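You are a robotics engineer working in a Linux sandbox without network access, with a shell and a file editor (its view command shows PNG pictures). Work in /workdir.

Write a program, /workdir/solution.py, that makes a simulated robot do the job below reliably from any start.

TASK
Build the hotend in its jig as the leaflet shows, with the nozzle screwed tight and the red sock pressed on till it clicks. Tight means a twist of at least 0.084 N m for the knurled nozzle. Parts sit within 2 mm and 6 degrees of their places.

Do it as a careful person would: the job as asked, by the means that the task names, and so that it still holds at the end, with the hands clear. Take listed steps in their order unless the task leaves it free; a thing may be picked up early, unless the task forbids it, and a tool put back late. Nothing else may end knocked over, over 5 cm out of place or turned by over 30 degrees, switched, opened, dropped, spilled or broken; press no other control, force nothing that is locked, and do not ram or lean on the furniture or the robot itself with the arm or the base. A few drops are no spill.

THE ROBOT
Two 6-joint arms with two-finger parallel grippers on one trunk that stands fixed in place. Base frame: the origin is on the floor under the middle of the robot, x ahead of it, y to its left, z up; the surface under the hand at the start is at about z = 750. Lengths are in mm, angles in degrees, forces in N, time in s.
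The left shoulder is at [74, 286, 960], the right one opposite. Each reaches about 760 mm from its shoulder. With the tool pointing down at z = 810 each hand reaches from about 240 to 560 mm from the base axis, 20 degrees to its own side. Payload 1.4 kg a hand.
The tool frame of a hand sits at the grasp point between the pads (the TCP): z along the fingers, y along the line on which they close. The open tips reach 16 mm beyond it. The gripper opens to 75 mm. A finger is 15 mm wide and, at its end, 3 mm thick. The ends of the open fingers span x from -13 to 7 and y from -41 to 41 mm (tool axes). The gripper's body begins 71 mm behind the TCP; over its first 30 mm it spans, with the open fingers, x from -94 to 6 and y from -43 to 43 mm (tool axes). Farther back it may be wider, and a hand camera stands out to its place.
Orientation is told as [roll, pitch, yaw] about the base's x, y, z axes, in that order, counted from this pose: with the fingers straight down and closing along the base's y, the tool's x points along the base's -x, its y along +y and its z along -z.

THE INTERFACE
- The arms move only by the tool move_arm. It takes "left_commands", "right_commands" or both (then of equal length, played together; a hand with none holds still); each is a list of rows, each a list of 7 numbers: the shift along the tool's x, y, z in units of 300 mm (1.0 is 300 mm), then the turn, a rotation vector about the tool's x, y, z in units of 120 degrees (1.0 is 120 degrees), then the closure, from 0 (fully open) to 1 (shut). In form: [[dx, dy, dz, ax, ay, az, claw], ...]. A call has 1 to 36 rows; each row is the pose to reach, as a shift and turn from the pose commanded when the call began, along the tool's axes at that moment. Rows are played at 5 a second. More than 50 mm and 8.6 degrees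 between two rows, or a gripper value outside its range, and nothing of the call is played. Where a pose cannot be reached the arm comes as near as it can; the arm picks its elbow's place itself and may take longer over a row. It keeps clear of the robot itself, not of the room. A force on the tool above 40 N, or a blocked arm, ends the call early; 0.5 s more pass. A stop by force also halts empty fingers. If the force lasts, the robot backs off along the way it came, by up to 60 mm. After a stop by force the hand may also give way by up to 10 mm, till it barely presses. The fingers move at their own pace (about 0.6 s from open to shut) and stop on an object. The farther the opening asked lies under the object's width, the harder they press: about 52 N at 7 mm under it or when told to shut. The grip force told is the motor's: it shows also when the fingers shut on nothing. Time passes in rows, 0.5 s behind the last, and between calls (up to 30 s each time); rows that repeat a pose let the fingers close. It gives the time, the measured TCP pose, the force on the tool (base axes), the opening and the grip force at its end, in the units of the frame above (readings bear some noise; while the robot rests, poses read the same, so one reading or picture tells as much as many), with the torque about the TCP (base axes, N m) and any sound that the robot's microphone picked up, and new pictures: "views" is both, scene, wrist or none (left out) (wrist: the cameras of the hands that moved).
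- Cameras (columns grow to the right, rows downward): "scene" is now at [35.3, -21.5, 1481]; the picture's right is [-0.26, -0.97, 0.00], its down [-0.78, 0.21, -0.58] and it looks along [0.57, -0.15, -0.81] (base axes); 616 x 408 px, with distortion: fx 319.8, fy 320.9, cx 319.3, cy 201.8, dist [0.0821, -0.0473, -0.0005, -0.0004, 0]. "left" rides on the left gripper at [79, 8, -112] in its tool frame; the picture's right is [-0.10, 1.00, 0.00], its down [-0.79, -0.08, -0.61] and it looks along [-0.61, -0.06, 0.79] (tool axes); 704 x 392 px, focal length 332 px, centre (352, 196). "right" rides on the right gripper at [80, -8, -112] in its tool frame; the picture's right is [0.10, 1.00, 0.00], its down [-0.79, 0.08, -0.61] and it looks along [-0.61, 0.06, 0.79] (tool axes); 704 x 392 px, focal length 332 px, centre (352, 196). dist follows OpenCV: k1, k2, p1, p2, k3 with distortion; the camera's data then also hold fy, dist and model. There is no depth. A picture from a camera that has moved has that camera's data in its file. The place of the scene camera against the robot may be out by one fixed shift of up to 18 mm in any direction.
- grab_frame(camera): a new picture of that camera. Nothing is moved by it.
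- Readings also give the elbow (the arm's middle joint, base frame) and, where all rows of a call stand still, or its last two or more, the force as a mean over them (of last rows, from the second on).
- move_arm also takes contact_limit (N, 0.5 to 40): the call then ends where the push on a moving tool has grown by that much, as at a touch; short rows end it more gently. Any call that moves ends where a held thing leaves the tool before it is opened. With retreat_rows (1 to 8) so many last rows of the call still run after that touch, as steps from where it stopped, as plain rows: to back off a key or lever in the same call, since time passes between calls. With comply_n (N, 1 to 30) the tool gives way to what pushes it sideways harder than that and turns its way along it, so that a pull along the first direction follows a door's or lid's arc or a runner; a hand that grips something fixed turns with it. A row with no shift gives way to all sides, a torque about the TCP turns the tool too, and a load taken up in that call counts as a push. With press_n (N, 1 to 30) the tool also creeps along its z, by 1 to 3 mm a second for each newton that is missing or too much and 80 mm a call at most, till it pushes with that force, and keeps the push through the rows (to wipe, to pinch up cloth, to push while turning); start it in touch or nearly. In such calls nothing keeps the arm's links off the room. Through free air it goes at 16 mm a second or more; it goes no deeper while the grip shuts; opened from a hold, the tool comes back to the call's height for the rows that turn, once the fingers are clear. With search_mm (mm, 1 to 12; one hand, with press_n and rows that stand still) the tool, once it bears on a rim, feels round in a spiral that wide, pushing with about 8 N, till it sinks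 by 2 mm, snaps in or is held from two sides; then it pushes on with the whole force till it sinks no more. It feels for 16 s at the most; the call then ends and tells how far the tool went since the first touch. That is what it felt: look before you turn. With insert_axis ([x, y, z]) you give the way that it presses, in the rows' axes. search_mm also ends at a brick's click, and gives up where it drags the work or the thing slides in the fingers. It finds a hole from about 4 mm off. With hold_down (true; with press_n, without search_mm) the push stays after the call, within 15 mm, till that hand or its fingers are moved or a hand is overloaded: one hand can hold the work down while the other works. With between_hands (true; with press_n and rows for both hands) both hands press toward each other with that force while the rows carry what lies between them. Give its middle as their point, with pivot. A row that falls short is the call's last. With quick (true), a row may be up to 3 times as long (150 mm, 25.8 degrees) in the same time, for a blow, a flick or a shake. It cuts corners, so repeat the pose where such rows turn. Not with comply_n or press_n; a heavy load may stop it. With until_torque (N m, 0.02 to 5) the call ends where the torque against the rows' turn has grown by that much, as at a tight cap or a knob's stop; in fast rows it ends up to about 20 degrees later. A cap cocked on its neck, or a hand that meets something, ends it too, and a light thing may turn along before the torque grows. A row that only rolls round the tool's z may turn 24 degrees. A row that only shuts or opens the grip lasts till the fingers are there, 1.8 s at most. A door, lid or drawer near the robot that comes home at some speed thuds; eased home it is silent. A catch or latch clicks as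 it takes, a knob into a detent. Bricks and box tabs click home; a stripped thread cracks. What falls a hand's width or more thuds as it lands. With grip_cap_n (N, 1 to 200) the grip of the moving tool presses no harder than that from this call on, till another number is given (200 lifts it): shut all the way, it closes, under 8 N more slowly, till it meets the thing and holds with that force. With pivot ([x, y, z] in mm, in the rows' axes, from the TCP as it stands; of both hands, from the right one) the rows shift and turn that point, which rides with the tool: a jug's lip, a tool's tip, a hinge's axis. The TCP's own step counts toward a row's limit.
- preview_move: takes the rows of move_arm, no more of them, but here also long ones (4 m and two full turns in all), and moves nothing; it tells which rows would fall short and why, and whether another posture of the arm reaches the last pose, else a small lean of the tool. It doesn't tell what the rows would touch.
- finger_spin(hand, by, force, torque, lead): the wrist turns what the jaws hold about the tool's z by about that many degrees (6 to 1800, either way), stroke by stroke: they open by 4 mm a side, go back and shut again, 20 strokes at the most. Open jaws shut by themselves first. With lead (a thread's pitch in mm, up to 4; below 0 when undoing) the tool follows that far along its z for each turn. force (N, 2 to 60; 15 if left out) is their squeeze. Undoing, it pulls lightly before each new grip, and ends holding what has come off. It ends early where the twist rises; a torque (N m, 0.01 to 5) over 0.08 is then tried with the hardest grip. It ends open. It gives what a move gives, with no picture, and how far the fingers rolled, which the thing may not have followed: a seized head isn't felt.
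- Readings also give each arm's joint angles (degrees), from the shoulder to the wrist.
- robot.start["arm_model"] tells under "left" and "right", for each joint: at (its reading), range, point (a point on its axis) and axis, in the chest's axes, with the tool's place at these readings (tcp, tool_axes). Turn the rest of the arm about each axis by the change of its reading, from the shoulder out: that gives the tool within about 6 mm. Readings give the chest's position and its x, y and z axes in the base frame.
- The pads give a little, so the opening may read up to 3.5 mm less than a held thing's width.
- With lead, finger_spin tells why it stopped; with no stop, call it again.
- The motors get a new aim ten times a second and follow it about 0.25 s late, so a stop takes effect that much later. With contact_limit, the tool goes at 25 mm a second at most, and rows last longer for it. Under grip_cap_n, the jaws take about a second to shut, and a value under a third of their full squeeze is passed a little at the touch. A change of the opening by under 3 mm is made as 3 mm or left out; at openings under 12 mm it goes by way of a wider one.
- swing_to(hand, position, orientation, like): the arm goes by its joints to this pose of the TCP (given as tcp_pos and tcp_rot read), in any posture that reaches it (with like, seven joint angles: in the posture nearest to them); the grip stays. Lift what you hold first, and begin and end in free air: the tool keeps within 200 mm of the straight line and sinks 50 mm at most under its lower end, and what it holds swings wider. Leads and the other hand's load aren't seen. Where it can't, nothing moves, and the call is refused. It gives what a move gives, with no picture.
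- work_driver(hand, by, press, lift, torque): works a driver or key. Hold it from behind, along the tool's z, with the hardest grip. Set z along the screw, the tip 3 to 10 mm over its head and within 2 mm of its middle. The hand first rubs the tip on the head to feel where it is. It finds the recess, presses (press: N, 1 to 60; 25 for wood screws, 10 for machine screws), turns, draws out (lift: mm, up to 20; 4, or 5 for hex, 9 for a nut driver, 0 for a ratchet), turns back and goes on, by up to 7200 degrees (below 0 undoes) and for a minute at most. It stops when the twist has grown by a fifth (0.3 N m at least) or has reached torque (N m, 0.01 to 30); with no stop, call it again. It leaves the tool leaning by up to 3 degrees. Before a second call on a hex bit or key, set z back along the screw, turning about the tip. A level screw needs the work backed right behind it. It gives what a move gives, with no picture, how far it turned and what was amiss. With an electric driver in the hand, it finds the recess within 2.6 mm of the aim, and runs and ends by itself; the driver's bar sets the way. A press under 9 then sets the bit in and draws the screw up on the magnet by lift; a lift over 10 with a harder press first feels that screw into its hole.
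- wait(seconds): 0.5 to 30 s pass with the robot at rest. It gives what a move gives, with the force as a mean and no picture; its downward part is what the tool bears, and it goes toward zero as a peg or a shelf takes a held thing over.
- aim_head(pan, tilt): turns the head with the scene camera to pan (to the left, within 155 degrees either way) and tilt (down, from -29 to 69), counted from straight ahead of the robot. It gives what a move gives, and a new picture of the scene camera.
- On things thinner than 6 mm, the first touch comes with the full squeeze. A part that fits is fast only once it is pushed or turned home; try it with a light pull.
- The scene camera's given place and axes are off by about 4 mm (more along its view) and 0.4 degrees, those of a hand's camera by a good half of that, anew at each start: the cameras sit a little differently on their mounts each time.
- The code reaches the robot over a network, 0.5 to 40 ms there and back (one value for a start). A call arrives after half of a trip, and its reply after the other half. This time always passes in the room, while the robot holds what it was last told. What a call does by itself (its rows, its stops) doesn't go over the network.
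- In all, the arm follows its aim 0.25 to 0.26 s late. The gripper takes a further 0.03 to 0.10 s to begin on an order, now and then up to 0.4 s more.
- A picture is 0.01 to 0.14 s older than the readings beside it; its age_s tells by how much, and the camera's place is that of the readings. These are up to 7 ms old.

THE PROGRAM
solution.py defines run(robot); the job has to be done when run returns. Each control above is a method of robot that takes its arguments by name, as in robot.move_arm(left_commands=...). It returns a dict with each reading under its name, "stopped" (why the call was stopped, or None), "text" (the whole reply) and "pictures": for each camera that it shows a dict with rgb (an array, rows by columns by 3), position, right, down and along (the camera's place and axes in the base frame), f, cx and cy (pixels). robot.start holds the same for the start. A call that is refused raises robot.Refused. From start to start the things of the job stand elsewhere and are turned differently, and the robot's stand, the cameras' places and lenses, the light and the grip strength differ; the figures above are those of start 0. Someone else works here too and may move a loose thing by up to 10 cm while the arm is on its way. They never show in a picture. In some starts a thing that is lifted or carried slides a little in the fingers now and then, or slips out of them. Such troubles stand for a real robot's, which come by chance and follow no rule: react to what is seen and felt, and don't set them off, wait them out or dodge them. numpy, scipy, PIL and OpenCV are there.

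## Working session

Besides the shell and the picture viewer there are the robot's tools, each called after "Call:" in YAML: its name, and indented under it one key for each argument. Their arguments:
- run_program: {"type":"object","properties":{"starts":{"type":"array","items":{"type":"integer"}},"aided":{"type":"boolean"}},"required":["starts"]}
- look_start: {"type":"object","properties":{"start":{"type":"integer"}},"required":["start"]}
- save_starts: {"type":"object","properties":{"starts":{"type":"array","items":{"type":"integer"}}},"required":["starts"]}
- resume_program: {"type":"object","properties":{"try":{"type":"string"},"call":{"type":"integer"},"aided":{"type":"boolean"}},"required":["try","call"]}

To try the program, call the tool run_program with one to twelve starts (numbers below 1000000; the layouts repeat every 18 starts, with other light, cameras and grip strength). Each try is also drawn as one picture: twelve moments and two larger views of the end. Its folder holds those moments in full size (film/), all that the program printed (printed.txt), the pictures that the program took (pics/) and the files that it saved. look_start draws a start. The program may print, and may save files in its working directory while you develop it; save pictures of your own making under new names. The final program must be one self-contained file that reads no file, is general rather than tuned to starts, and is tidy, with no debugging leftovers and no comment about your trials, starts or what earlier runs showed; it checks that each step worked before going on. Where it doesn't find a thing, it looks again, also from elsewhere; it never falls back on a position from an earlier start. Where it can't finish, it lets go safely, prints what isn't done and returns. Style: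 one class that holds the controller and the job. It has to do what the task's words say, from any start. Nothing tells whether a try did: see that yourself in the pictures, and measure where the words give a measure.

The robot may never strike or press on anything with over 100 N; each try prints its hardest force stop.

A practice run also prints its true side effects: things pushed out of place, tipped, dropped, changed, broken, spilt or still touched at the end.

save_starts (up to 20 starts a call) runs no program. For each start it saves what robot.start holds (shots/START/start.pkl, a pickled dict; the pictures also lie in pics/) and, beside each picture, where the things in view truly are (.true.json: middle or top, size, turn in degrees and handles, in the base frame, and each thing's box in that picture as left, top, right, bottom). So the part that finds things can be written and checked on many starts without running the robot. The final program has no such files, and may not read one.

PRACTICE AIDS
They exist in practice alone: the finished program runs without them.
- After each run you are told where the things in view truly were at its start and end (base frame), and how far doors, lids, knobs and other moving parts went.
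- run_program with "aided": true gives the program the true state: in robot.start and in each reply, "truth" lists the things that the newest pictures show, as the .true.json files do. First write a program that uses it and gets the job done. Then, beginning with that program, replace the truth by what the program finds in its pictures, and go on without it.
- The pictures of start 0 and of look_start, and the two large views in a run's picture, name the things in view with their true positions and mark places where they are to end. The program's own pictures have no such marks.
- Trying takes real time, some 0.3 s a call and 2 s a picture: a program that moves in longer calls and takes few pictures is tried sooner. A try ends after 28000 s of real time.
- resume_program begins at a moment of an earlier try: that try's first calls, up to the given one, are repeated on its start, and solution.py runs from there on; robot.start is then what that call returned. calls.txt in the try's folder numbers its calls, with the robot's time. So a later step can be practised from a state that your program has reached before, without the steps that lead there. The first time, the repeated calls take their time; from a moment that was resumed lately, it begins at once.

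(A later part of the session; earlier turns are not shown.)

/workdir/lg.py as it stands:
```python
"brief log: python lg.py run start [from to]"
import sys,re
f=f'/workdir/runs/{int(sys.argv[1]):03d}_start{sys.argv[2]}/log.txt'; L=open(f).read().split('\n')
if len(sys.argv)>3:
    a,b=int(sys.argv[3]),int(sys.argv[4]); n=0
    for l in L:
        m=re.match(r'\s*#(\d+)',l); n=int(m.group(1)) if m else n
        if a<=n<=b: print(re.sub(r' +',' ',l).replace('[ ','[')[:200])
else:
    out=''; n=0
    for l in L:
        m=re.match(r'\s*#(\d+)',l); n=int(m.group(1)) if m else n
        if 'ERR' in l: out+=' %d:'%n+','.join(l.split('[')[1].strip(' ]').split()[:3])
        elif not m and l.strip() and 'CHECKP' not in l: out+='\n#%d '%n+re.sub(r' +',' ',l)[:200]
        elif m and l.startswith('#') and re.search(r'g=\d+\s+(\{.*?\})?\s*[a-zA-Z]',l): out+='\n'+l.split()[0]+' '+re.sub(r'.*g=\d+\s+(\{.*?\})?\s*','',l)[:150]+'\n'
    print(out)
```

```bash
cd /workdir; python3 lg.py 19 0;  python3 lg.py 19 2
```

```text
#30 PLAN cooler right [3.3 0.1 0.1 0. ] 28 12 False 55:-1.7,0.2,5.1 56:-1.6,-0.8,-0.8 57:-0.4,-0.4,-0.2 61:-0.4,-0.2,-1.6
#61 TRUTH [525.0, -347.0, 790.0] [766.0, 814.0]
#80 PLAN shroud right [3.5 0.3 0.2 0. ] 37 12 False 102:-1.2,-0.6,27.3 103:-1.1,-0.2,21.9 104:-1.1,-0.1,16.2 105:-0.9,0.,11.1 106:-0.9,-0.2,5.1 107:-0.9,-0.3,0.4 108:-0.1,0.,0.6 112:-0.2,-0.,0.7
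#112 TRUTH [518.0, -348.0, 795.0] [781.0, 808.0]
#112 PLAN fan right [3.5 0.3 0.2 0. ] 30 12 False 137:-1.4,-1.,19.9 138:-0.8,1.2,14.3 139:-0.4,-0.3,8.5 140:-0.1,0.,8.3 144:0.,-0.2,-0.6
#144 TRUTH [505.0, -350.0, 799.0] [784.0, 814.0]
#163 PLAN ring right [4.1 0.5 0.1 0. ] 18 12 False 185:-0.3,0.5,2.5 186:1.4,-0.8,1.3 187:1.3,-0.4,1.3 188:1.8,-1.5,2.2 189:2.9,-1.4,2.6 193:-0.1,0.1,0.5
#193 TRUTH [524.0, -347.0, 815.0] [810.0, 820.0]
#193 Traceback (most recent call last):
#193  File "/workdir/devjob.py", line 49, in guard
#193  try: f()
#193  ~^^
#193  File "solution.py", line 9, in main
#193  hand,grasp,take,put,stage=j.plan(name); j.say('PLAN',name,hand,np.array(j.total),grasp.width,grasp.gap,stage is not None)
#193  ~~~~~~^^^^^^
#193  File "/workdir/src/g_job.py", line 178, in plan
#193  start, takes = self.options(terrain, name, grasps, self.belief.pose(name))
#193  ~~~~~~~~~~~~~~~~^^^^^^
#193  File "/workdir/src/e_belief.py", line 69, in pose
#193  return self.pose(self.parents[key], values) @ values[key]
#193  ~~~~~~~~~~~~^^^^^
#193 KeyError: 'core'

#30 PLAN cooler right [3.5 0.2 0.2 0. ] 28 12 False 49:0.2,-0.4,4.5 50:-0.,0.8,-1. 51:0.3,0.4,-1. 55:0.2,-0.,-0.7
#55 TRUTH [443.0, -201.0, 790.0] [766.0, 814.0]
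#73 PLAN shroud right [4.7 0.2 1.5 0. ] 37 12 False 95:-0.1,-0.6,25.6 96:0.6,-0.4,19.1 97:0.4,-0.5,14. 98:0.4,-0.5,13.9 99:1.2,-0.3,14.2 100:0.7,-0.4,14.3 101:0.9,-1.5,14.2 102:0.7,-0.9,14.1 103:0.4,-0.2,14.2 104:0.2,-0.2,14.2 105:0.8,-1.5,14.2 106:0.,-0.8,14.1 107:0.2,-0.6,14.1 108:-0.2,-0.5,14.2 109:0.2,-1.8,14.1 110:0.2,-0.9,14.2 111:0.1,-0.4,14.1 112:0.,-0.6,14.2 113:0.3,-0.9,14.1 114:0.2,-0.3,14.1 115:0.6,-1.2,14.1 116:0.6,-0.6,14.1 117:0.4,-0.2,14.1
#117 Traceback (most recent call last):
#117  File "/workdir/devjob.py", line 49, in guard
#117  try: f()
#117  ~^^
#117  File "solution.py", line 12, in main
#117  j.insert(name,hand,put,PARTS[name].short)
#117  ~~~~~~~~^^^^^^^^^^^^^^^^^^^^^^^^^^^^^^^^^
#117  File "/workdir/src/g_job.py", line 291, in insert
#117  raise Trouble(f'the {name} does not go in')
#117 g_job.Trouble: the shroud does not go in
```

```bash
cd /workdir; ls; wc -l src/*.py *.py
```

```text
__pycache__
an1.py
an2.py
an3.py
an4.py
bun.py
dev.py
devjob.py
dv.py
fin3.pkl
geo.py
jigfits.pkl
kin.py
lg.py
m2.py
m_fin.py
m_fin2.py
m_fin3.py
m_jig.py
m_parts.py
mont.py
pics
plt.py
runs
sheet.py
shots
sights.pkl
solution.py
src
start0
t1.py
t2.py
t3.py
t4.py
t5.py
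t6.py
tab.py
v
vis0.py
   112 src/a_geo.py
    72 src/b_shapes.py
    70 src/c_arm.py
   132 src/d_sight.py
   153 src/e_belief.py
    95 src/f_plan.py
   301 src/g_job.py
    19 an1.py
    19 an2.py
    46 an3.py
    10 an4.py
    33 bun.py
    41 dev.py
    82 devjob.py
    32 dv.py
   108 geo.py
    51 kin.py
    16 lg.py
     8 m2.py
    19 m_fin.py
    39 m_fin2.py
    25 m_fin3.py
    15 m_jig.py
    37 m_parts.py
    10 mont.py
    10 plt.py
    16 sheet.py
    17 solution.py
    16 t1.py
    35 t2.py
    32 t3.py
    15 t4.py
    13 t5.py
    22 t6.py
    20 tab.py
    96 vis0.py
  1837 total
```

```bash
cd /workdir; cat src/a_geo.py src/b_shapes.py
```

```text
import cv2
import numpy as np
from scipy.spatial.transform import Rotation

X, Y, Z = np.eye(3)


def turn(axis, degrees):
    return Rotation.from_rotvec(np.asarray(axis, float) * np.radians(degrees)).as_matrix()


def rotvec(rotation):
    return Rotation.from_matrix(rotation).as_rotvec()


def frame(position=(0, 0, 0), rotation=np.eye(3)):
    pose = np.eye(4)
    pose[:3, :3], pose[:3, 3] = rotation, position
    return pose


def inverse(pose):
    return frame(-pose[:3, :3].T @ pose[:3, 3], pose[:3, :3].T)


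def apply(pose, points):
    return np.asarray(points) @ pose[:3, :3].T + pose[:3, 3]


def shifted(pose, shift):
    return frame(pose[:3, 3] + shift, pose[:3, :3])


def nudged(pose, step):
    """The pose shifted by step[:3] and turned about its own origin by step[3:] (radians), in outer axes."""
    return frame(pose[:3, 3] + step[:3], Rotation.from_rotvec(step[3:]).as_matrix() @ pose[:3, :3])


def offset(pose, other):
    """The step that nudges `other` into `pose`."""
    return np.r_[pose[:3, 3] - other[:3, 3], rotvec(pose[:3, :3] @ other[:3, :3].T)]


def unit(vectors):
    vectors = np.asarray(vectors, float)
    return vectors / np.maximum(np.linalg.norm(vectors, axis=-1, keepdims=True), 1e-9)


def circle(radius, z, y=0.0, count=24):
    angles = (np.arange(count) + 0.5) * 2 * np.pi / count
    radius = radius * 1.005
    return np.c_[radius * np.cos(angles), y + radius * np.sin(angles), np.full(count, z)]


def oblong(length, width, z, y=0.0, corner=0.0):
    if not corner:
        return np.array([[a * length / 2, y + b * width / 2, z] for a, b in ((1, 1), (-1, 1), (-1, -1), (1, -1))])
    angles = np.radians([0, 30, 60, 90])
    centres = oblong(length - 2 * corner, width - 2 * corner, z, y)
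    return np.array([centre + corner * np.array([np.cos(a + k * np.pi / 2), np.sin(a + k * np.pi / 2), 0])
                     for k, centre in enumerate(centres) for a in angles])


def capped(*loops):
    """The loops of a solid: those given, with both ends closed."""
    return [np.broadcast_to(loops[0].mean(0), loops[0].shape), *loops, np.broadcast_to(loops[-1].mean(0), loops[0].shape)]


def slab(length, width, low, high, y=0.0, corner=0.0):
    return capped(oblong(length, width, low, y, corner), oblong(length, width, high, y, corner))


def lathe(*profile, y=0.0, count=24):
    return [circle(radius, z, y, count) for radius, z in profile]


class Shape:
    """A body made of skins, each a (material, loops) pair with quadrangles between its successive loops."""

    def __init__(self, *skins):
        triangles, materials, edges, normals = [], [], [], []
        for material, loops in skins:
            here = np.array(loops, float)
            ahead = np.roll(here, -1, 1)
            a, b, c, d = here[:-1], ahead[:-1], ahead[1:], here[1:]
            normal = unit(np.cross(c - a, d - b))
            both = np.concatenate([np.stack([a, b, c], 2), np.stack([a, c, d], 2)]).reshape(-1, 3, 3)
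            both = both[np.linalg.norm(np.cross(both[:, 1] - both[:, 0], both[:, 2] - both[:, 0]), axis=1) > 1e-6]
            triangles.append(both)
            materials += [material] * len(both)
            before = np.concatenate([-normal[:1], normal])
            after = np.concatenate([normal, -normal[-1:]])
            edges += [np.stack([here, ahead], 2), np.stack([a, d], 2)]
            normals += [np.stack([before, after], 2), np.stack([np.roll(normal, 1, 1), normal], 2)]
        self.triangles, self.materials = np.concatenate(triangles), np.array(materials)
        edges, normals = (np.concatenate([part.reshape(-1, 2, 3) for part in parts]) for parts in (edges, normals))
        bend = (normals[:, 0] * normals[:, 1]).sum(1)
        real = (np.linalg.norm(edges[:, 1] - edges[:, 0], axis=1) > 1e-6) & (bend < 0.9999)
        self.edges, self.normals, self.sharp = edges[real], normals[real], bend[real] < 0.8
        self.corners = np.unique(self.triangles.reshape(-1, 3).round(2), axis=0)


def cast(triangles, rays):
    """Depth and index of the first triangle (camera frame) met by each ray (x, y, 1)."""
    a, b, c = triangles.transpose(1, 0, 2)
    sides = np.stack([np.cross(b, c), np.cross(c, a), np.cross(a, b)])
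    volume = (a * sides[0]).sum(1)
    sides = (sides / np.where(np.abs(volume) < 1e-9, 1e-9, volume)[:, None]).transpose(0, 2, 1)
    u, v, w = np.float32(rays) @ np.float32(sides)
    nearness = (u + v + w) * (np.minimum(np.minimum(u, v), w) >= 0)
    index = nearness.argmax(1)
    return 1 / np.maximum(nearness[np.arange(len(rays)), index], 1e-6), index
from a_geo import *

METAL, GREY, BLACK, TEAL, WHITE, COPPER, BRASS, RED, BLUE, PLAIN = range(10)


def block(left, right, front, back, low, high):
    return [loop + X * (left + right) / 2 for loop in slab(right - left, back - front, low, high, (front + back) / 2)]


def on_edge(loops):
    return [loop[:, [0, 2, 1]] for loop in loops]


def moved(loops, x, y=0.0):
    return [loop + [x, y, 0] for loop in loops]


def cut_wall(height, gap, front, back, half=18.5, radius=12.56, centre=16.5):
    """A wall of the shroud, with its round opening that is cut through to the top."""
    start = np.arcsin(gap / 2 / radius)
    inner = [(radius * np.sin(a), centre + radius * np.cos(a)) for a in np.linspace(start, 2 * np.pi - start, 17)]
    inner = [(gap / 2, height), *inner, (-gap / 2, height)]
    outer = [(half, height)] * 4 + [(half, 0)] * 5 + [(0, 0)] + [(-half, 0)] * 5 + [(-half, height)] * 4
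    return capped(*[np.array([[x, front, z], [u, front, w], [u, back, w], [x, back, z]])
                    for (x, z), (u, w) in zip(inner, outer)])


def fingers(width):
    cuts = ((16, 5.6, -7.2, 2.6, 0.1), (-10.7, 5.65, -29.8, 7.37, 0.83), (-42, 6.1, -58.7, 20, 3), (-62, 6.1, -90, 27, 3))
    return Shape(*[(PLAIN, capped(*[np.array([[edge, side * width / 2, z], [back, side * (width / 2 + inner), z],
                                              [back, side * (width / 2 + inner + 2), z],
                                              [edge, side * (width / 2 + outer), z]])
                                    for z, edge, back, outer, inner in cuts])) for side in (1, -1)])


def jig(bh=14, kl=50, kw=45, kh=29.8, ky=7.45, kc=3.2, pl=37.2, pw=31.7, pz=26.8, hr=8, tl=30, tw=5, ty=27.4, tz=44.5, ll=58, lw=8.85, ly=-27.3):
    return Shape((GREY, slab(90, 70, 0, bh)),
      (GREY, [oblong(kl, kw, bh, ky, kc), oblong(kl, kw, kh, ky, kc), oblong(pl, pw, kh, ky, .3), oblong(pl, pw, pz, ky, .3), oblong(1, 1, pz, ky, .3)]),
      (BLACK, lathe((hr, pz + .05), (0, pz + .05), y=ky)), (GREY, slab(tl, tw, kh - 1, tz, ty)), (PLAIN, slab(ll, lw, bh - 1, bh + .1, ly)))


def cooler(sr=7, sh=13, fh=15.4, l=28, w=22, top=44.5, p=3.6, t=1.8, br=5.6, bh=48, hr=3, c=1.75):
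    return Shape((METAL, lathe((0, 0), (sr, 0), (sr, sh))), (METAL, slab(36, 30, sh, fh, 0, c)),
      *[(METAL, slab(l, w, top - k * p - t, top - k * p, 0, c)) for k in range(8)], (PLAIN, slab(l - 6, w - 6, fh, top - 1)),
      (METAL, lathe((br, top), (br, bh), (hr, bh))), (PLAIN, lathe((hr, bh), (hr, top + .1), (0, top + .1))))


def shroud(H=26.8, h=22.6, yb2=17.9, ym2=-4.2, ym=-7.6, yf2=-17.8, wi=29, wf=31, r=12.56, zc=16.5, g=14.4, g2=21.7, fz=2.7):
    return Shape((TEAL, cut_wall(H, g, yb2, 21, 18.5, r, zc)), (TEAL, cut_wall(H, g, ym, ym2, 18.5, r, zc)), (TEAL, cut_wall(h, g2, -21, yf2, 18.5, r, zc)),
      *[(TEAL, [q * [s, 1, 1] for q in b]) for s in (1, -1) for b in (block(wi / 2, 18.5, ym2, yb2, 0, H), block(wf / 2, 18.5, yf2, ym, 0, h))],
      (TEAL, block(-wf / 2, wf / 2, yf2, ym, 0, fz)))


def fan(l=30, t=10, c=2.7, hr=5.7, h=30):
    return Shape((BLACK, on_edge(slab(l, h, -t / 2, t / 2, h / 2, c))), (METAL, on_edge(lathe((hr, -t / 2 - .1), (0, -t / 2 - .1), y=15))))


def ring(r=9, h=10, ri=5.8): return Shape((WHITE, lathe((ri, 0), (r, 0), (r, h), (ri, h))), (PLAIN, lathe((ri, h), (ri, 0))))
def core(r=10, h=16, sh=4.3, sr=5.5, ri=3.3): return Shape((COPPER, lathe((ri, 0), (sr, 0), (sr, sh), (r, sh), (r, h), (ri, h))), (PLAIN, lathe((ri, h), (ri, 0))))
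def nozzle(sr=2.6, k0=30.2, k1=38.5, kr=6.3, cr=2.9, c1=41, h=44):
    return Shape((METAL, lathe((0, 0), (sr, 0), (sr, k0))), (BRASS, lathe((sr, k0), (kr, k0), (kr, k1), (cr, k1), (cr, c1), (.5, h), (0, h))))
def sock(r=13, h=22, ri=10.2, hr=4, hz=20): return Shape((RED, lathe((ri, 0), (r, 0), (r, h), (hr, h))), (PLAIN, lathe((hr, h), (hr, hz), (ri, hz), (ri, 0))))


def tray(h=8, fz=4, t=3, c=8, sx=125, sy=0, so=11, si=8, sh=16, fx=5, fl=37, fw=17.5, fh=10, gx=-80, gy=18, go=8.5, gi=6, gh=7, tx=-108, ty=-18, to=6, ti=3.5, th=25.5):
    return Shape((BLUE, [oblong(320, 96, 0, 0, c), oblong(320, 96, h, 0, c), oblong(320 - 2 * t, 96 - 2 * t, h, 0, c - t),
                         oblong(320 - 2 * t, 96 - 2 * t, fz, 0, c - t), oblong(1, 1, fz, 0, .3)]),
                 (PLAIN, moved(lathe((so, fz), (so, sh), (si, sh), (si, fz)), sx, sy)), (PLAIN, moved(slab(fl, fw, fz, fh), fx)),
                 (PLAIN, moved(lathe((go, fz), (go, gh), (gi, gh), (gi, fz)), gx, gy)), (PLAIN, moved(lathe((to, fz), (to, th), (ti, th), (ti, fz)), tx, ty)))


SHAPES = {f.__name__: f() for f in (jig, tray, cooler, shroud, fan, ring, core, nozzle, sock)}
```

```bash
cd /workdir; cat src/c_arm.py src/d_sight.py
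```

```text
from a_geo import *

DOWN = np.diag([-1.0, 1.0, -1.0])
SIDES = {'left': -1, 'right': 1}
JOINT_RANGE = np.radians([[-148, -88, 23, -88, 2, -118], [173, 118, 175, 88, 178, 118]])
SHOULDER_OUT, UPPER_ARM, FOREARM, WRIST_DROP = 20.0, 264.0, np.array([245.0, 0.0, 60.0]), 74.0
TCP_FROM_WRIST = np.array([44.0, 0.0, 166.0])
LINK_WEIGHTS = np.array([12.8, 9.8, 4.4, 3.9, 7.8])
# How far a joint stays behind its command when it moves up and down, and the slack behind its sensor.
LAG_UP, LAG_DOWN = np.radians([[0.27, 0.6, 0.5, 0.3, 0.33, 0.4], [0.27, 0.9, 0.52, 0.42, 0.35, 0.38]])
STIFFNESS = np.array([80, 80, 80, 10, 10, 10])
FLEX = np.array([0, 0, 0, 0.08, 0.08, 0])
SLACK = np.radians([0.12, 0, 0, 0, 0.03, 0.06])


def spins(axis, angles):
    """Rotation matrices about one axis, for angles of any shape (radians)."""
    cross = np.cross(np.eye(3), axis)
    angles = np.asarray(angles)[..., None, None]
    return np.eye(3) + np.sin(angles) * cross + (1 - np.cos(angles)) * (cross @ cross)


def links(hand, joints):
    """The tool's pose, and a point on and the direction of each joint's axis, against the arm's stand."""
    side = SIDES[hand]
    heading = spins(Z, side * joints[0])
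    upper, fore, wrist = heading @ spins(Y, np.cumsum(joints[1:4]) - np.radians([0, 90, 180]))
    tool = wrist @ spins(X, -side * (joints[4] - np.pi / 2)) @ spins(Z, -side * joints[5]) @ DOWN
    points = np.cumsum([0 * X, heading @ X * SHOULDER_OUT, upper @ Z * UPPER_ARM, fore @ FOREARM,
                        -wrist @ Z * WRIST_DROP, 0 * X], 0)
    axes = np.array([side * Z, *[heading @ Y] * 3, -side * wrist @ X, side * tool @ Z])
    return frame(points[5] + tool @ TCP_FROM_WRIST, tool), points, axes


def solve(hand, poses):
    """Joint angles for tool poses against the arm's stand; the elbow comes out straight for those too far off."""
    wrist = poses[..., :3, 3] - poses[..., :3, :3] @ TCP_FROM_WRIST
    heading = np.arctan2(wrist[..., 1], wrist[..., 0])
    rest = spins(Z, -heading) @ poses[..., :3, :3] @ DOWN
    lean = np.arctan2(rest[..., 0, 2], rest[..., 2, 2])
    roll = -np.arcsin(np.clip(rest[..., 1, 2], -1, 1))
    twist = np.arctan2(rest[..., 1, 0], rest[..., 1, 1])
    out = np.hypot(wrist[..., 0], wrist[..., 1]) - SHOULDER_OUT + WRIST_DROP * np.sin(lean)
    up = wrist[..., 2] + WRIST_DROP * np.cos(lean)
    length = np.linalg.norm(FOREARM)
    bend = np.arccos(np.clip((out ** 2 + up ** 2 - UPPER_ARM ** 2 - length ** 2) / (2 * UPPER_ARM * length), -1, 1))
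    shoulder = np.arctan2(out, up) - np.arctan2(length * np.sin(bend), UPPER_ARM + length * np.cos(bend))
    elbow = bend + np.arctan2(FOREARM[2], FOREARM[0])
    side = SIDES[hand]
    return np.stack([side * heading, shoulder, elbow, lean + np.pi - shoulder - elbow, np.pi / 2 - side * roll,
                     -side * twist], -1)


def leeway(joints):
    """Degrees left to the nearest end of a joint's range."""
    return np.degrees(np.minimum(joints - JOINT_RANGE[0], JOINT_RANGE[1] - joints).min(-1))


def gravity_load(hand, joints):
    """The torque (N m) with which the arm's weight loads each joint."""
    tool, points, axes = links(hand, joints)
    centres = np.r_[(points[1:4] + points[2:5]) / 2, points[5:], [apply(tool, [-44, 0, -100])]]
    levers = np.einsum('jmk,jk->jm', np.cross(centres - points[:, None], -Z), axes) / 1000
    return np.triu(levers, -1) @ LINK_WEIGHTS


def give(hand, joints, point, force):
    """How far the joints' aims must lie beyond their places for a point (against the stand) to push with a force."""
    _, points, axes = links(hand, joints)
    return np.cross(axes, point - points) @ force / 1000 / STIFFNESS
from b_shapes import *
from numpy.lib.stride_tricks import sliding_window_view

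PAD = 48
# Per material: mean and spread of log(R/G), log(B/G) and log brightness, against the bench top.
COLOURS = {
    METAL: ((0, 0.15, 0.2), (0.1, 0.15, 0.5)), GREY: ((-0.05, 0.25, -0.5), (0.08, 0.12, 0.4)),
    BLACK: ((0, 0.25, -1.4), (0.15, 0.3, 0.5)), TEAL: ((-0.9, 0.15, -0.5), (0.45, 0.2, 0.7)),
    WHITE: ((0, 0.15, 0.3), (0.1, 0.15, 0.3)), COPPER: ((0.6, -0.4, -0.2), (0.3, 0.35, 0.9)),
    BRASS: ((0.25, -0.8, -0.1), (0.17, 0.5, 0.9)), RED: ((1.4, 0.2, -0.5), (0.45, 0.3, 0.7)),
    BLUE: ((-0.4, 1.0, -0.5), (0.3, 0.35, 0.7)),
}


class View:
    """A picture of a hand camera, prepared for matching shapes to it. Poses here are in the camera's frame."""

    def __init__(self, picture, white):
        self.rgb = picture['rgb'].astype(np.float32)
        self.focal, self.centre = picture['f'], np.array([picture['cx'], picture['cy']]) - 0.5
        self.size = np.array(self.rgb.shape[1::-1])
        self.tones = np.sqrt(self.rgb * np.float32(110 / white) + 25) * 20
        smooth = cv2.GaussianBlur(self.tones, (0, 0), 0.7)
        across, down = cv2.Sobel(smooth, -1, 1, 0) / 8, cv2.Sobel(smooth, -1, 0, 1) / 8
        xx, xy, yy = (np.einsum('ijk,ijk->ij', a, b) for a, b in ((across, across), (across, down), (down, down)))
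        maps = [(xx - yy) / (xx + yy + 50), 2 * xy / (xx + yy + 50)]
        logs = np.log((cv2.GaussianBlur(self.rgb, (0, 0), 0.7) / white).astype(np.float32) + 0.08)
        self.colour = logs @ np.float32([[1, 0, 1 / 3], [-1, -1, 1 / 3], [0, 1, 1 / 3]])
        for material in range(PLAIN):
            mean, spread = np.float32(COLOURS[material])
            distance = np.square((self.colour - mean) / spread) @ np.ones(3, np.float32)
            maps.append(1 / (1 + np.square(distance / 5)))
        self.maps = np.pad(np.array(maps), ((0, 0), (PAD, PAD), (PAD, PAD)))

    def project(self, points):
        return points[..., :2] / np.maximum(points[..., 2:], 1) * self.focal + self.centre

    def rays(self, pixels):
        return np.c_[(pixels - self.centre) / self.focal, np.ones(len(pixels))]

    def outline(self, shape, pose, others, count=320):
        """Points on the shape's visible edges, the edges' directions, the materials on either side, and the
        share of the edges that is neither hidden by other shapes nor outside the picture."""
        edges, normals = apply(pose, shape.edges), shape.normals @ pose[:3, :3].T
        facing = (normals * edges[:, :1]).sum(2)
        drawn = np.flatnonzero((shape.sharp | (facing.prod(1) < 0)) & (edges[..., 2].min(1) > 20))
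        ends = self.project(edges[drawn])
        lengths = np.linalg.norm(ends[:, 1] - ends[:, 0], axis=1)
        spacing = max(1.5, lengths.sum() / (2 * count))
        places = np.arange(spacing / 2, lengths.sum(), spacing)
        k = np.searchsorted(np.cumsum(lengths), places)
        along = shape.edges[drawn[k], 1] - shape.edges[drawn[k], 0]
        points = shape.edges[drawn[k], 1] - along * ((np.cumsum(lengths)[k] - places) / lengths[k])[:, None]
        seen = apply(pose, points)
        pixels, across = self.project(seen), unit(ends[k, 1] - ends[k, 0])[:, ::-1] * [1, -1]
        triangles = apply(pose, shape.triangles)
        depth, hit = (a.reshape(2, -1) for a in cast(triangles, self.rays(np.r_[pixels + across * 0.05, pixels - across * 0.05])))
        planes = unit(np.cross(triangles[:, 1] - triangles[:, 0], triangles[:, 2] - triangles[:, 0]))[hit]
        sides = np.where(depth < 1e5, shape.materials[hit], -1)
        good = (depth.min(0) > seen[:, 2] - 0.3) & ((np.abs(depth[0] - depth[1]) > 0.8) | (sides[0] != sides[1])
                                                    | (np.abs((planes[0] * planes[1]).sum(1)) < 0.85))
        total = max(good.sum(), 1)
        good &= ((pixels > 3) & (pixels < self.size - 4)).all(1)
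        for other, where in others:
            corners = self.project(apply(where, other.corners))
            near = np.flatnonzero(good & ((pixels > corners.min(0)) & (pixels < corners.max(0))).all(1))
            if len(near):
                good[near] = cast(apply(where, other.triangles), self.rays(pixels[near]))[0] > seen[near, 2] - 1
        return points[good], unit(along[good]), sides.T[good], good.sum() / total

    def trace(self, outline, pose):
        """Where an outline's points lie in the camera frame and in the picture, and the edges' normals there."""
        seen = apply(pose, outline[0])
        pixels = self.project(seen)
        return seen, pixels, unit(self.project(seen + outline[1] @ pose[:3, :3].T * 0.1) - pixels)[:, ::-1] * [1, -1]

    def template(self, outline, pose):
        """Map index, pixel and weight of all that should be seen of an outline: edges and colours beside them."""
        _, pixels, across = self.trace(outline, pose)
        sides, count = outline[2], len(pixels)
        own = np.where(sides < 0, sides[:, ::-1], sides)
        weight = np.where(own == PLAIN, 0, np.where(sides < 0, -0.5, 0.5))
        return (np.r_[np.zeros(count, int), np.ones(count, int), 2 + own.T.ravel() % PLAIN],
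                np.r_[pixels, pixels, pixels + 1.8 * across, pixels - 1.8 * across],
                np.r_[across[:, 0] ** 2 - across[:, 1] ** 2, 2 * across.prod(1), weight.T.ravel()] / count)

    def slide(self, outline, pose, reach):
        """The best match when the pose is slid across the picture by up to `reach` pixels."""
        index, pixels, weight = self.template(outline, pose)
        reach = int(np.clip(reach, 1, PAD))
        corner = np.clip(np.round(pixels).astype(int) + PAD - reach, 0, self.size + 2 * (PAD - reach) - 1)
        windows = sliding_window_view(self.maps, (2 * reach + 1,) * 2, (1, 2))[index, corner[:, 1], corner[:, 0]]
        scores = np.tensordot(weight.astype(np.float32), windows, 1)
        shift = np.array(np.unravel_index(scores.argmax(), scores.shape))[::-1] - reach
        middle = pixels.mean(0)
        before, after = unit(self.rays(np.array([middle, middle + shift])))
        return scores.max(), Rotation.from_rotvec(np.cross(before, after)).as_matrix()

    def nearest_edges(self, pixels, across, spread):
        """Distance along the normals to the likeliest edge, and how clear that edge is (0 to 1)."""
        steps = np.arange(-int(2 * spread) - 3, int(2 * spread) + 3.1, 0.5)
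        profile = 0
        for aside in (-1, 0, 1):
            grid = np.float32((pixels + aside * across[:, ::-1] * [1, -1])[:, None] + steps[:, None] * across[:, None])
            profile = profile + cv2.remap(self.tones, grid, None, cv2.INTER_CUBIC, borderMode=cv2.BORDER_REPLICATE) / 3
        slope = np.linalg.norm(profile[:, 2:] - profile[:, :-2], axis=2)
        before, here, after = slope[:, :-2], slope[:, 1:-1], slope[:, 2:]
        places = steps[2:-2] + 0.5 * np.clip((after - before) / np.maximum(2 * (2 * here - before - after), 1e-6), -0.5, 0.5)
        clear = (here >= before) * (here > after) * here ** 2 / (here ** 2 + 10 ** 2)
        pick = np.arange(len(pixels)), (clear * np.exp(-0.5 * (places / spread) ** 2)).argmax(1)
        return places[pick], clear[pick]

    def misfit(self, outline, pose, spread):
        """How an outline's points move across their edges as the pose is nudged, how far they lie from the
        picture's edges, and how clear those are."""
        seen, pixels, across = self.trace(outline, pose)
        slope = np.c_[across, -(across * seen[:, :2] / seen[:, 2:]).sum(1)] * self.focal / seen[:, 2:]
        return np.c_[slope, np.cross(seen - pose[:3, 3], slope)], *self.nearest_edges(pixels, across, spread)


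def refine(sights, pose, expected, certainty, spreads):
    """Draw a pose onto the edges in one or more (view, outline) pairs. Also gives the edges' evidence as normal
    equations for a further nudge, and the share of the outlines that was met."""
    for spread in spreads:
        jacobian, distance, clear = map(np.concatenate, zip(*[view.misfit(outline, pose, spread) for view, outline in sights]))
        miss, pull = distance, certainty @ offset(expected, pose)
        for _ in range(3):
            weighted = jacobian.T * (clear / (1 + (miss / (0.8 * spread)) ** 2) ** 2 * 0.4 / spread ** 2)
            step = np.linalg.solve(weighted @ jacobian + certainty, weighted @ distance + pull)
            miss = distance - jacobian @ step
        pose = nudged(pose, step)
    return pose, weighted @ jacobian, weighted @ miss, np.mean(clear * np.exp(-0.5 * (miss / 0.6) ** 2))
```

```bash
cd /workdir; cat src/e_belief.py src/f_plan.py
```

```text
from c_arm import *
from d_sight import *
from scipy.linalg import block_diag

DEGREE = np.pi / 180


def spread(x, y, z, roll, pitch, yaw, axes=np.eye(3)):
    """Covariance of a pose, from standard deviations (mm, degrees) along and about the given axes."""
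    root = block_diag(axes, axes * DEGREE) * [x, y, z, roll, pitch, yaw]
    return root @ root.T


class Belief:
    """A Kalman filter over the arms' errors and the poses of things. A thing's pose is held against its
    parent: the room (None), a hand or another thing."""

    def __init__(self, stands):
        self.values, self.parents, self.covariance = {}, {}, np.zeros((0, 0))
        self.joints, self.slack, self.flex = {}, dict.fromkeys(stands, np.zeros(6)), dict.fromkeys(stands, np.zeros(6))
        for hand, stand in stands.items():
            self.put((hand, 'stand'), stand, spread(2, 2, 1.5, 0.35, 0.35, 0))
            self.put((hand, 'offset'), np.zeros(6), np.diag(np.radians([0.7, 1.2, 1.2, 2, 2, 2]) ** 2))
            self.put((hand, 'sag'), np.radians([0, 0, -0.1, 1, 0.5, 0]), np.diag(np.radians([0, 0.15, 0.15, 0.5, 1, 0]) ** 2))

    def slot(self, key):
        return 6 * list(self.values).index(key) + np.arange(6)

    def put(self, key, value, covariance, parent=None):
        if key not in self.values:
            self.covariance = np.pad(self.covariance, (0, 6))
        self.values[key], self.parents[key] = value, parent
        self.covariance[self.slot(key)] = self.covariance[:, self.slot(key)] = 0
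        self.loosen(key, covariance)

    def loosen(self, key, covariance):
        self.covariance[np.ix_(self.slot(key), self.slot(key))] += covariance

    def arm_read(self, hand, joints):
        """Note new joint readings. The play in the joints is forgotten as far as they have moved."""
        key, full = (hand, 'play'), np.radians([0.05, 0.08, 0.08, 0.22, 0.22, 0.2]) ** 2
        if key not in self.values:
            self.put(key, np.zeros(6), np.diag(full))
        else:
            keep = np.exp(-np.abs(joints - self.joints[hand]) / (3 * DEGREE))
            self.values[key] = self.values[key] * keep
            self.covariance[self.slot(key)] *= keep[:, None]
            self.covariance[:, self.slot(key)] *= keep
            self.loosen(key, np.diag(full * (1 - keep ** 2)))
            self.slack[hand] = np.clip(self.slack[hand] + self.joints[hand] - joints, -SLACK, SLACK)
        self.joints[hand] = joints

    def joint_error(self, hand, joints, values):
        return values[hand, 'offset'] + values[hand, 'play'] + values[hand, 'sag'] * gravity_load(hand, joints)

    def joints_for(self, hand, poses):
        """The joint readings (slack aside) at which the tool would truly be at these poses."""
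        joints = solve(hand, inverse(self.values[hand, 'stand']) @ poses)
        return joints - self.joint_error(hand, joints if joints.ndim == 1 else self.joints[hand], self.values)

    def pose(self, key, values=None):
        """Where a hand's tool, a camera or a thing truly is."""
        values = values or self.values
        if key is None:
            return np.eye(4)
        if key in SIDES:
            joints = self.joints[key] + self.slack[key] + self.flex[key] + self.joint_error(key, self.joints[key], values)
            return values[key, 'stand'] @ links(key, joints)[0]
        return self.pose(self.parents[key], values) @ values[key]

    def chain(self, key):
        if key in SIDES:
            return [(key, error) for error in ('stand', 'offset', 'sag', 'play')]
        return [] if key is None else [key] + self.chain(self.parents[key])

    def relative(self, key, base):
        """A pose against another, its Jacobian and its covariance."""
        def pose(values):
            return inverse(self.pose(base, values)) @ self.pose(key, values)

        here, jacobian = pose(self.values), np.zeros((6, len(self.covariance)))
        for entry in set(self.chain(key)) ^ set(self.chain(base)):
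            for column, step in zip(self.slot(entry), np.eye(6) * 1e-4):
                jacobian[:, column] = offset(pose({**self.values, entry: self.stepped(entry, step)}), here) / 1e-4
        return here, jacobian, jacobian @ self.covariance @ jacobian.T

    def stepped(self, key, step):
        value = self.values[key]
        return nudged(value, step) if value.ndim == 2 else value + step

    def learn(self, key, base, measured, evidence):
        """Take in a measurement of one pose against another, with its information matrix."""
        first, total = dict(self.values), np.zeros(len(self.covariance))
        for _ in range(2):
            here, jacobian, covariance = self.relative(key, base)
            gain = self.covariance @ jacobian.T @ np.linalg.solve(np.eye(6) + evidence @ covariance, evidence)
            total = gain @ (offset(measured, here) + jacobian @ total)
            self.values = first
            self.values = {entry: self.stepped(entry, total[self.slot(entry)]) for entry in first}
        self.covariance = self.covariance - gain @ jacobian @ self.covariance
        self.covariance = (self.covariance + self.covariance.T) / 2


def match(view, shape, expected, covariance, others, tries=24):
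    """The best fit of a shape near its expected pose: (score, pose, information, share in sight)."""
    outline = view.outline(shape, expected, others)
    if len(outline[0]) < 20 or outline[3] < 0.25:
        return 0.0, expected, np.zeros((6, 6)), outline[3]
    centre = apply(expected, shape.corners.mean(0))
    sideways = np.linalg.svd(centre[None])[2][1:]
    lever = np.c_[sideways, np.cross(centre - expected[:3, 3], sideways)]
    lateral = lever @ covariance @ lever.T
    reach = 3 * np.sqrt(np.linalg.eigvalsh(lateral)[-1]) * view.focal / centre[2] + 2
    rest = covariance - covariance @ lever.T @ np.linalg.solve(lateral + np.eye(2) * 1e-3, lever @ covariance)
    sizes, axes = np.linalg.eigh(rest)
    steps = np.random.default_rng(0).normal(size=(tries, 6)) * np.sqrt(np.abs(sizes)) @ axes.T * 1.3
    guesses = []
    for step in [np.zeros(6), *steps]:
        pose = nudged(expected, step)
        score, shift = view.slide(outline, pose, reach)
        guesses.append((score, frame(rotation=shift) @ pose))
    certainty, fits = np.linalg.inv(covariance + spread(*[0.05] * 6)), []
    for _, pose in sorted(guesses, key=lambda guess: -guess[0])[:4]:
        pose, _, _, met = refine([(view, outline)], pose, expected, certainty, (2, 1.5, 1, 1))
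        away = offset(pose, expected)
        fits.append((met - 0.003 * away @ certainty @ away, pose))
    pose = max(fits, key=lambda fit: fit[0])[1]
    outline = view.outline(shape, pose, others)
    if len(outline[0]) < 20:
        return 0.0, expected, np.zeros((6, 6)), outline[3]
    pose, evidence, pull, met = refine([(view, outline)], pose, expected, certainty, (1, 0.8, 0.7, 0.7))
    evidence = evidence + np.linalg.inv(spread(*[100] * 6))
    measured = nudged(pose, np.linalg.solve(evidence, pull))
    ray = np.linalg.svd(centre[None])[2].T
    floor = spread(0.1 * centre[2] ** 2 / view.focal / np.ptp(shape.corners, axis=0).max() + 0.001 * centre[2], 0.1, 0.1, 0.15, 0.3, 0.3, ray)
    return met, measured, np.linalg.inv(np.linalg.inv(evidence) + floor), outline[3]


def match_fingers(views, expected, covariance):
    """The tool's pose against its camera and the information on it, from the fingers' silhouettes."""
    sights = []
    for view in views:
        points, along, sides, _ = view.outline(view.fingers, expected, [], 400)
        rim = (sides.min(1) < 0) & (points[:, 2] > -38)
        sights.append((view, (points[rim], along[rim], sides[rim])))
    certainty, fits = np.linalg.inv(covariance), []
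    for depth in np.arange(-12, 12.1, 1.5):
        for view, outline in sights:
            pose = shifted(expected, Z * depth)
            pose = frame(rotation=view.slide(outline, pose, 12)[1]) @ pose
            fits.append(refine(sights, pose, expected, certainty, (2, 1.5, 1, 0.7, 0.7)))
    pose, evidence, pull, _ = max(fits, key=lambda fit: fit[3])
    return nudged(pose, np.linalg.solve(evidence, pull)), np.linalg.inv(np.linalg.inv(evidence) + spread(*[0.15] * 6))
from e_belief import *
from collections import namedtuple

BENCH = 750.0
OPENING = 75.0
# support, seat: the part it sits on and where. entry: how far above the seat it first meets a rim. short: how far
# above the seat it is let go. ways: equal ways round. grips: closing direction, width and point on the part.
Part = namedtuple('Part', 'support seat entry short ways grips bites squeeze')
PARTS = {
    'cooler': Part('jig', (0, 8, 16), 11, 0, 2, [(0, 22, (0, 0, 38)), (90, 28, (0, 0, 38))], (7, 4), 25),
    'shroud': Part('cooler', (0, -6.85, 15.4), 32, 0, 1, [(a, 37, (0, 3, 20)) for a in (90, 270)], (8, 4), 20),
    'fan': Part('shroud', (0, -12.7, 2.7), 26, 9, 1, [(a, w, (0, 0, 24)) for a, w in ((0, 10), (90, 30), (180, 10), (270, 30))], (5, 3), 15),
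    'ring': Part('cooler', (0, 0, 44.5), 3.5, 0, 36, [(0, 18, (0, 0, 6))], (3.5, 2), 20),
    'core': Part('ring', (0, 0, 5.7), 4.3, 0, 36, [(0, 20, (0, 0, 10.5))], (5, 3), 25),
    'nozzle': Part('core', (0, 0, -14.2), 30.2, 10, 36, [(0, 12.6, (0, 0, 34.5))], (3.5, 2), 40),
    'sock': Part('core', (0, 0, 4.3), 25, 6, 36, [(0, 26, (0, 0, 15))], (7, 4), 10),
}
Grasp = namedtuple('Grasp', 'pose width gap cost')


def upright(position, yaw=0.0):
    return frame(position, turn(Z, yaw))


def hand_pose(position, yaw=0.0, pitch=0.0):
    """A tool pose: fingers down, leaned by `pitch` about the closing line, then turned about the vertical."""
    return frame(position, turn(Z, yaw) @ turn(Y, pitch) @ DOWN)


def finger_points(width):
    heights = np.array([16, 12, 7, 1, -5, -11, -20, -30, -42, -52])
    back, thick = (np.interp(-heights, [-16, 11, 42, 62], sizes) for sizes in ([-7.5, -30, -62, -90], [2.9, 7.6, 20.4, 27]))
    return np.concatenate([np.c_[6.2 + (back - 6.2) * share, side * (width / 2 + thick * out), heights] for side in (1, -1)
                           for share, out in ((0, 0), (0, 1), (0.33, 0.7), (0.67, 0.4), (1, 0.2))])


def lattice(*sides):
    return np.stack(np.meshgrid(*sides), -1).reshape(-1, len(sides))


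BODY = np.r_[lattice(np.linspace(-94, 6, 5), np.linspace(-45, 45, 5), [-64, -100]),
             lattice([20, 45], [0], [-118]), lattice([72, 100], [-22, 0, 22], [-108, -142])]


def grasps_of(name):
    part, corners, grasps = PARTS[name], SHAPES[name].corners, []
    for direction, width, point in part.grips:
        for pitch in range(-135, 136, 5):
            for rank, bite in enumerate(part.bites):
                pose = hand_pose(point, direction, pitch) @ frame([2, 0, bite - 16])
                x, y, z = apply(inverse(pose), corners).T
                if not ((np.abs(y) > width / 2 + 1) & (z < 18) & (x < 6.5) & (x > 0.9 * z - 23)).any():
                    grasps += [Grasp(pose, width, gap, 0.5 * rank + cost) for gap, cost in ((12, 0), (6, 0.7))]
    return grasps


class Terrain:
    """What the hand has to keep clear of: the known things as a height map, and the gear behind them as a wall."""
    CORNER, SIZE, MARGINS = np.array([100, -600]), (1200, 700), (0, 1, 3, 7)

    def __init__(self, poses, without):
        self.back = max(poses[name][0, 3] for name in ('jig', 'tray')) + 62
        self.press = poses['tray'][1, 3]
        heights = np.full(self.SIZE, BENCH, np.float32)
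        heights[:, int(self.back + 8 - self.CORNER[0]):] = BENCH + 5
        triangles = np.concatenate([apply(pose, SHAPES[name].triangles) for name, pose in poses.items() if name not in without])
        for triangle in triangles[np.argsort(triangles[..., 2].max(1))]:
            cv2.fillConvexPoly(heights, np.int32((triangle[:, :2] - self.CORNER) * 8), float(triangle[:, 2].max()), shift=3)
        self.heights = [cv2.dilate(heights, cv2.getStructuringElement(cv2.MORPH_ELLIPSE, (2 * m + 1,) * 2)) for m in self.MARGINS]

    def above(self, points, level=0):
        """How far points lie above the map, as widened by the margin of that level."""
        cells = np.clip((points[..., :2] - self.CORNER + 0.5).astype(int), 0, np.array(self.SIZE[::-1]) - 1)
        return points[..., 2] - self.heights[level][cells[..., 1], cells[..., 0]]

    def before_wall(self, points):
        lean = np.maximum(points[..., 2] - BENCH - 55, 0) * 0.45
        wall = self.back + np.where(np.abs(points[..., 1] - self.press) < 110, np.minimum(lean, 35), lean)
        return np.where(points[..., 2] < BENCH + 30, 30, wall - points[..., 0])

    def cost(self, hand, poses, joints, widths):
        """A price for holding the tool at each of these poses; about 10 and more where it would touch."""
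        def placed(points):
            return points @ poses[:, :3, :3].transpose(0, 2, 1) + poses[:, None, :3, 3]

        shut = finger_points(0)
        tips = placed(shut + (finger_points(1) - shut) * widths[:, None, None])
        wrist = spins(Z, SIDES[hand] * joints[:, 0]) @ spins(Y, joints[:, 1:4].sum(1) - np.pi)
        motor = placed(-TCP_FROM_WRIST[None]) + lattice([-30, 105], [-30, 30], [-33, 45]) @ wrist.transpose(0, 2, 1)
        body = np.concatenate([placed(BODY), motor], 1)
        cost = 0
        for level, (weight, need) in enumerate(((4, 0.3), (1, 0.8), (0.4, 1.3))):
            cost = cost + weight * np.clip(need - self.above(tips, level).min(1), 0, 4)
        lowest, nearest = self.above(body, 3).min(1), self.before_wall(np.concatenate([body, tips], 1)).min(1)
        return cost + (np.maximum(12 - lowest, 0) / 4) ** 2 + (np.maximum(15 - nearest, 0) / 10) ** 2
```

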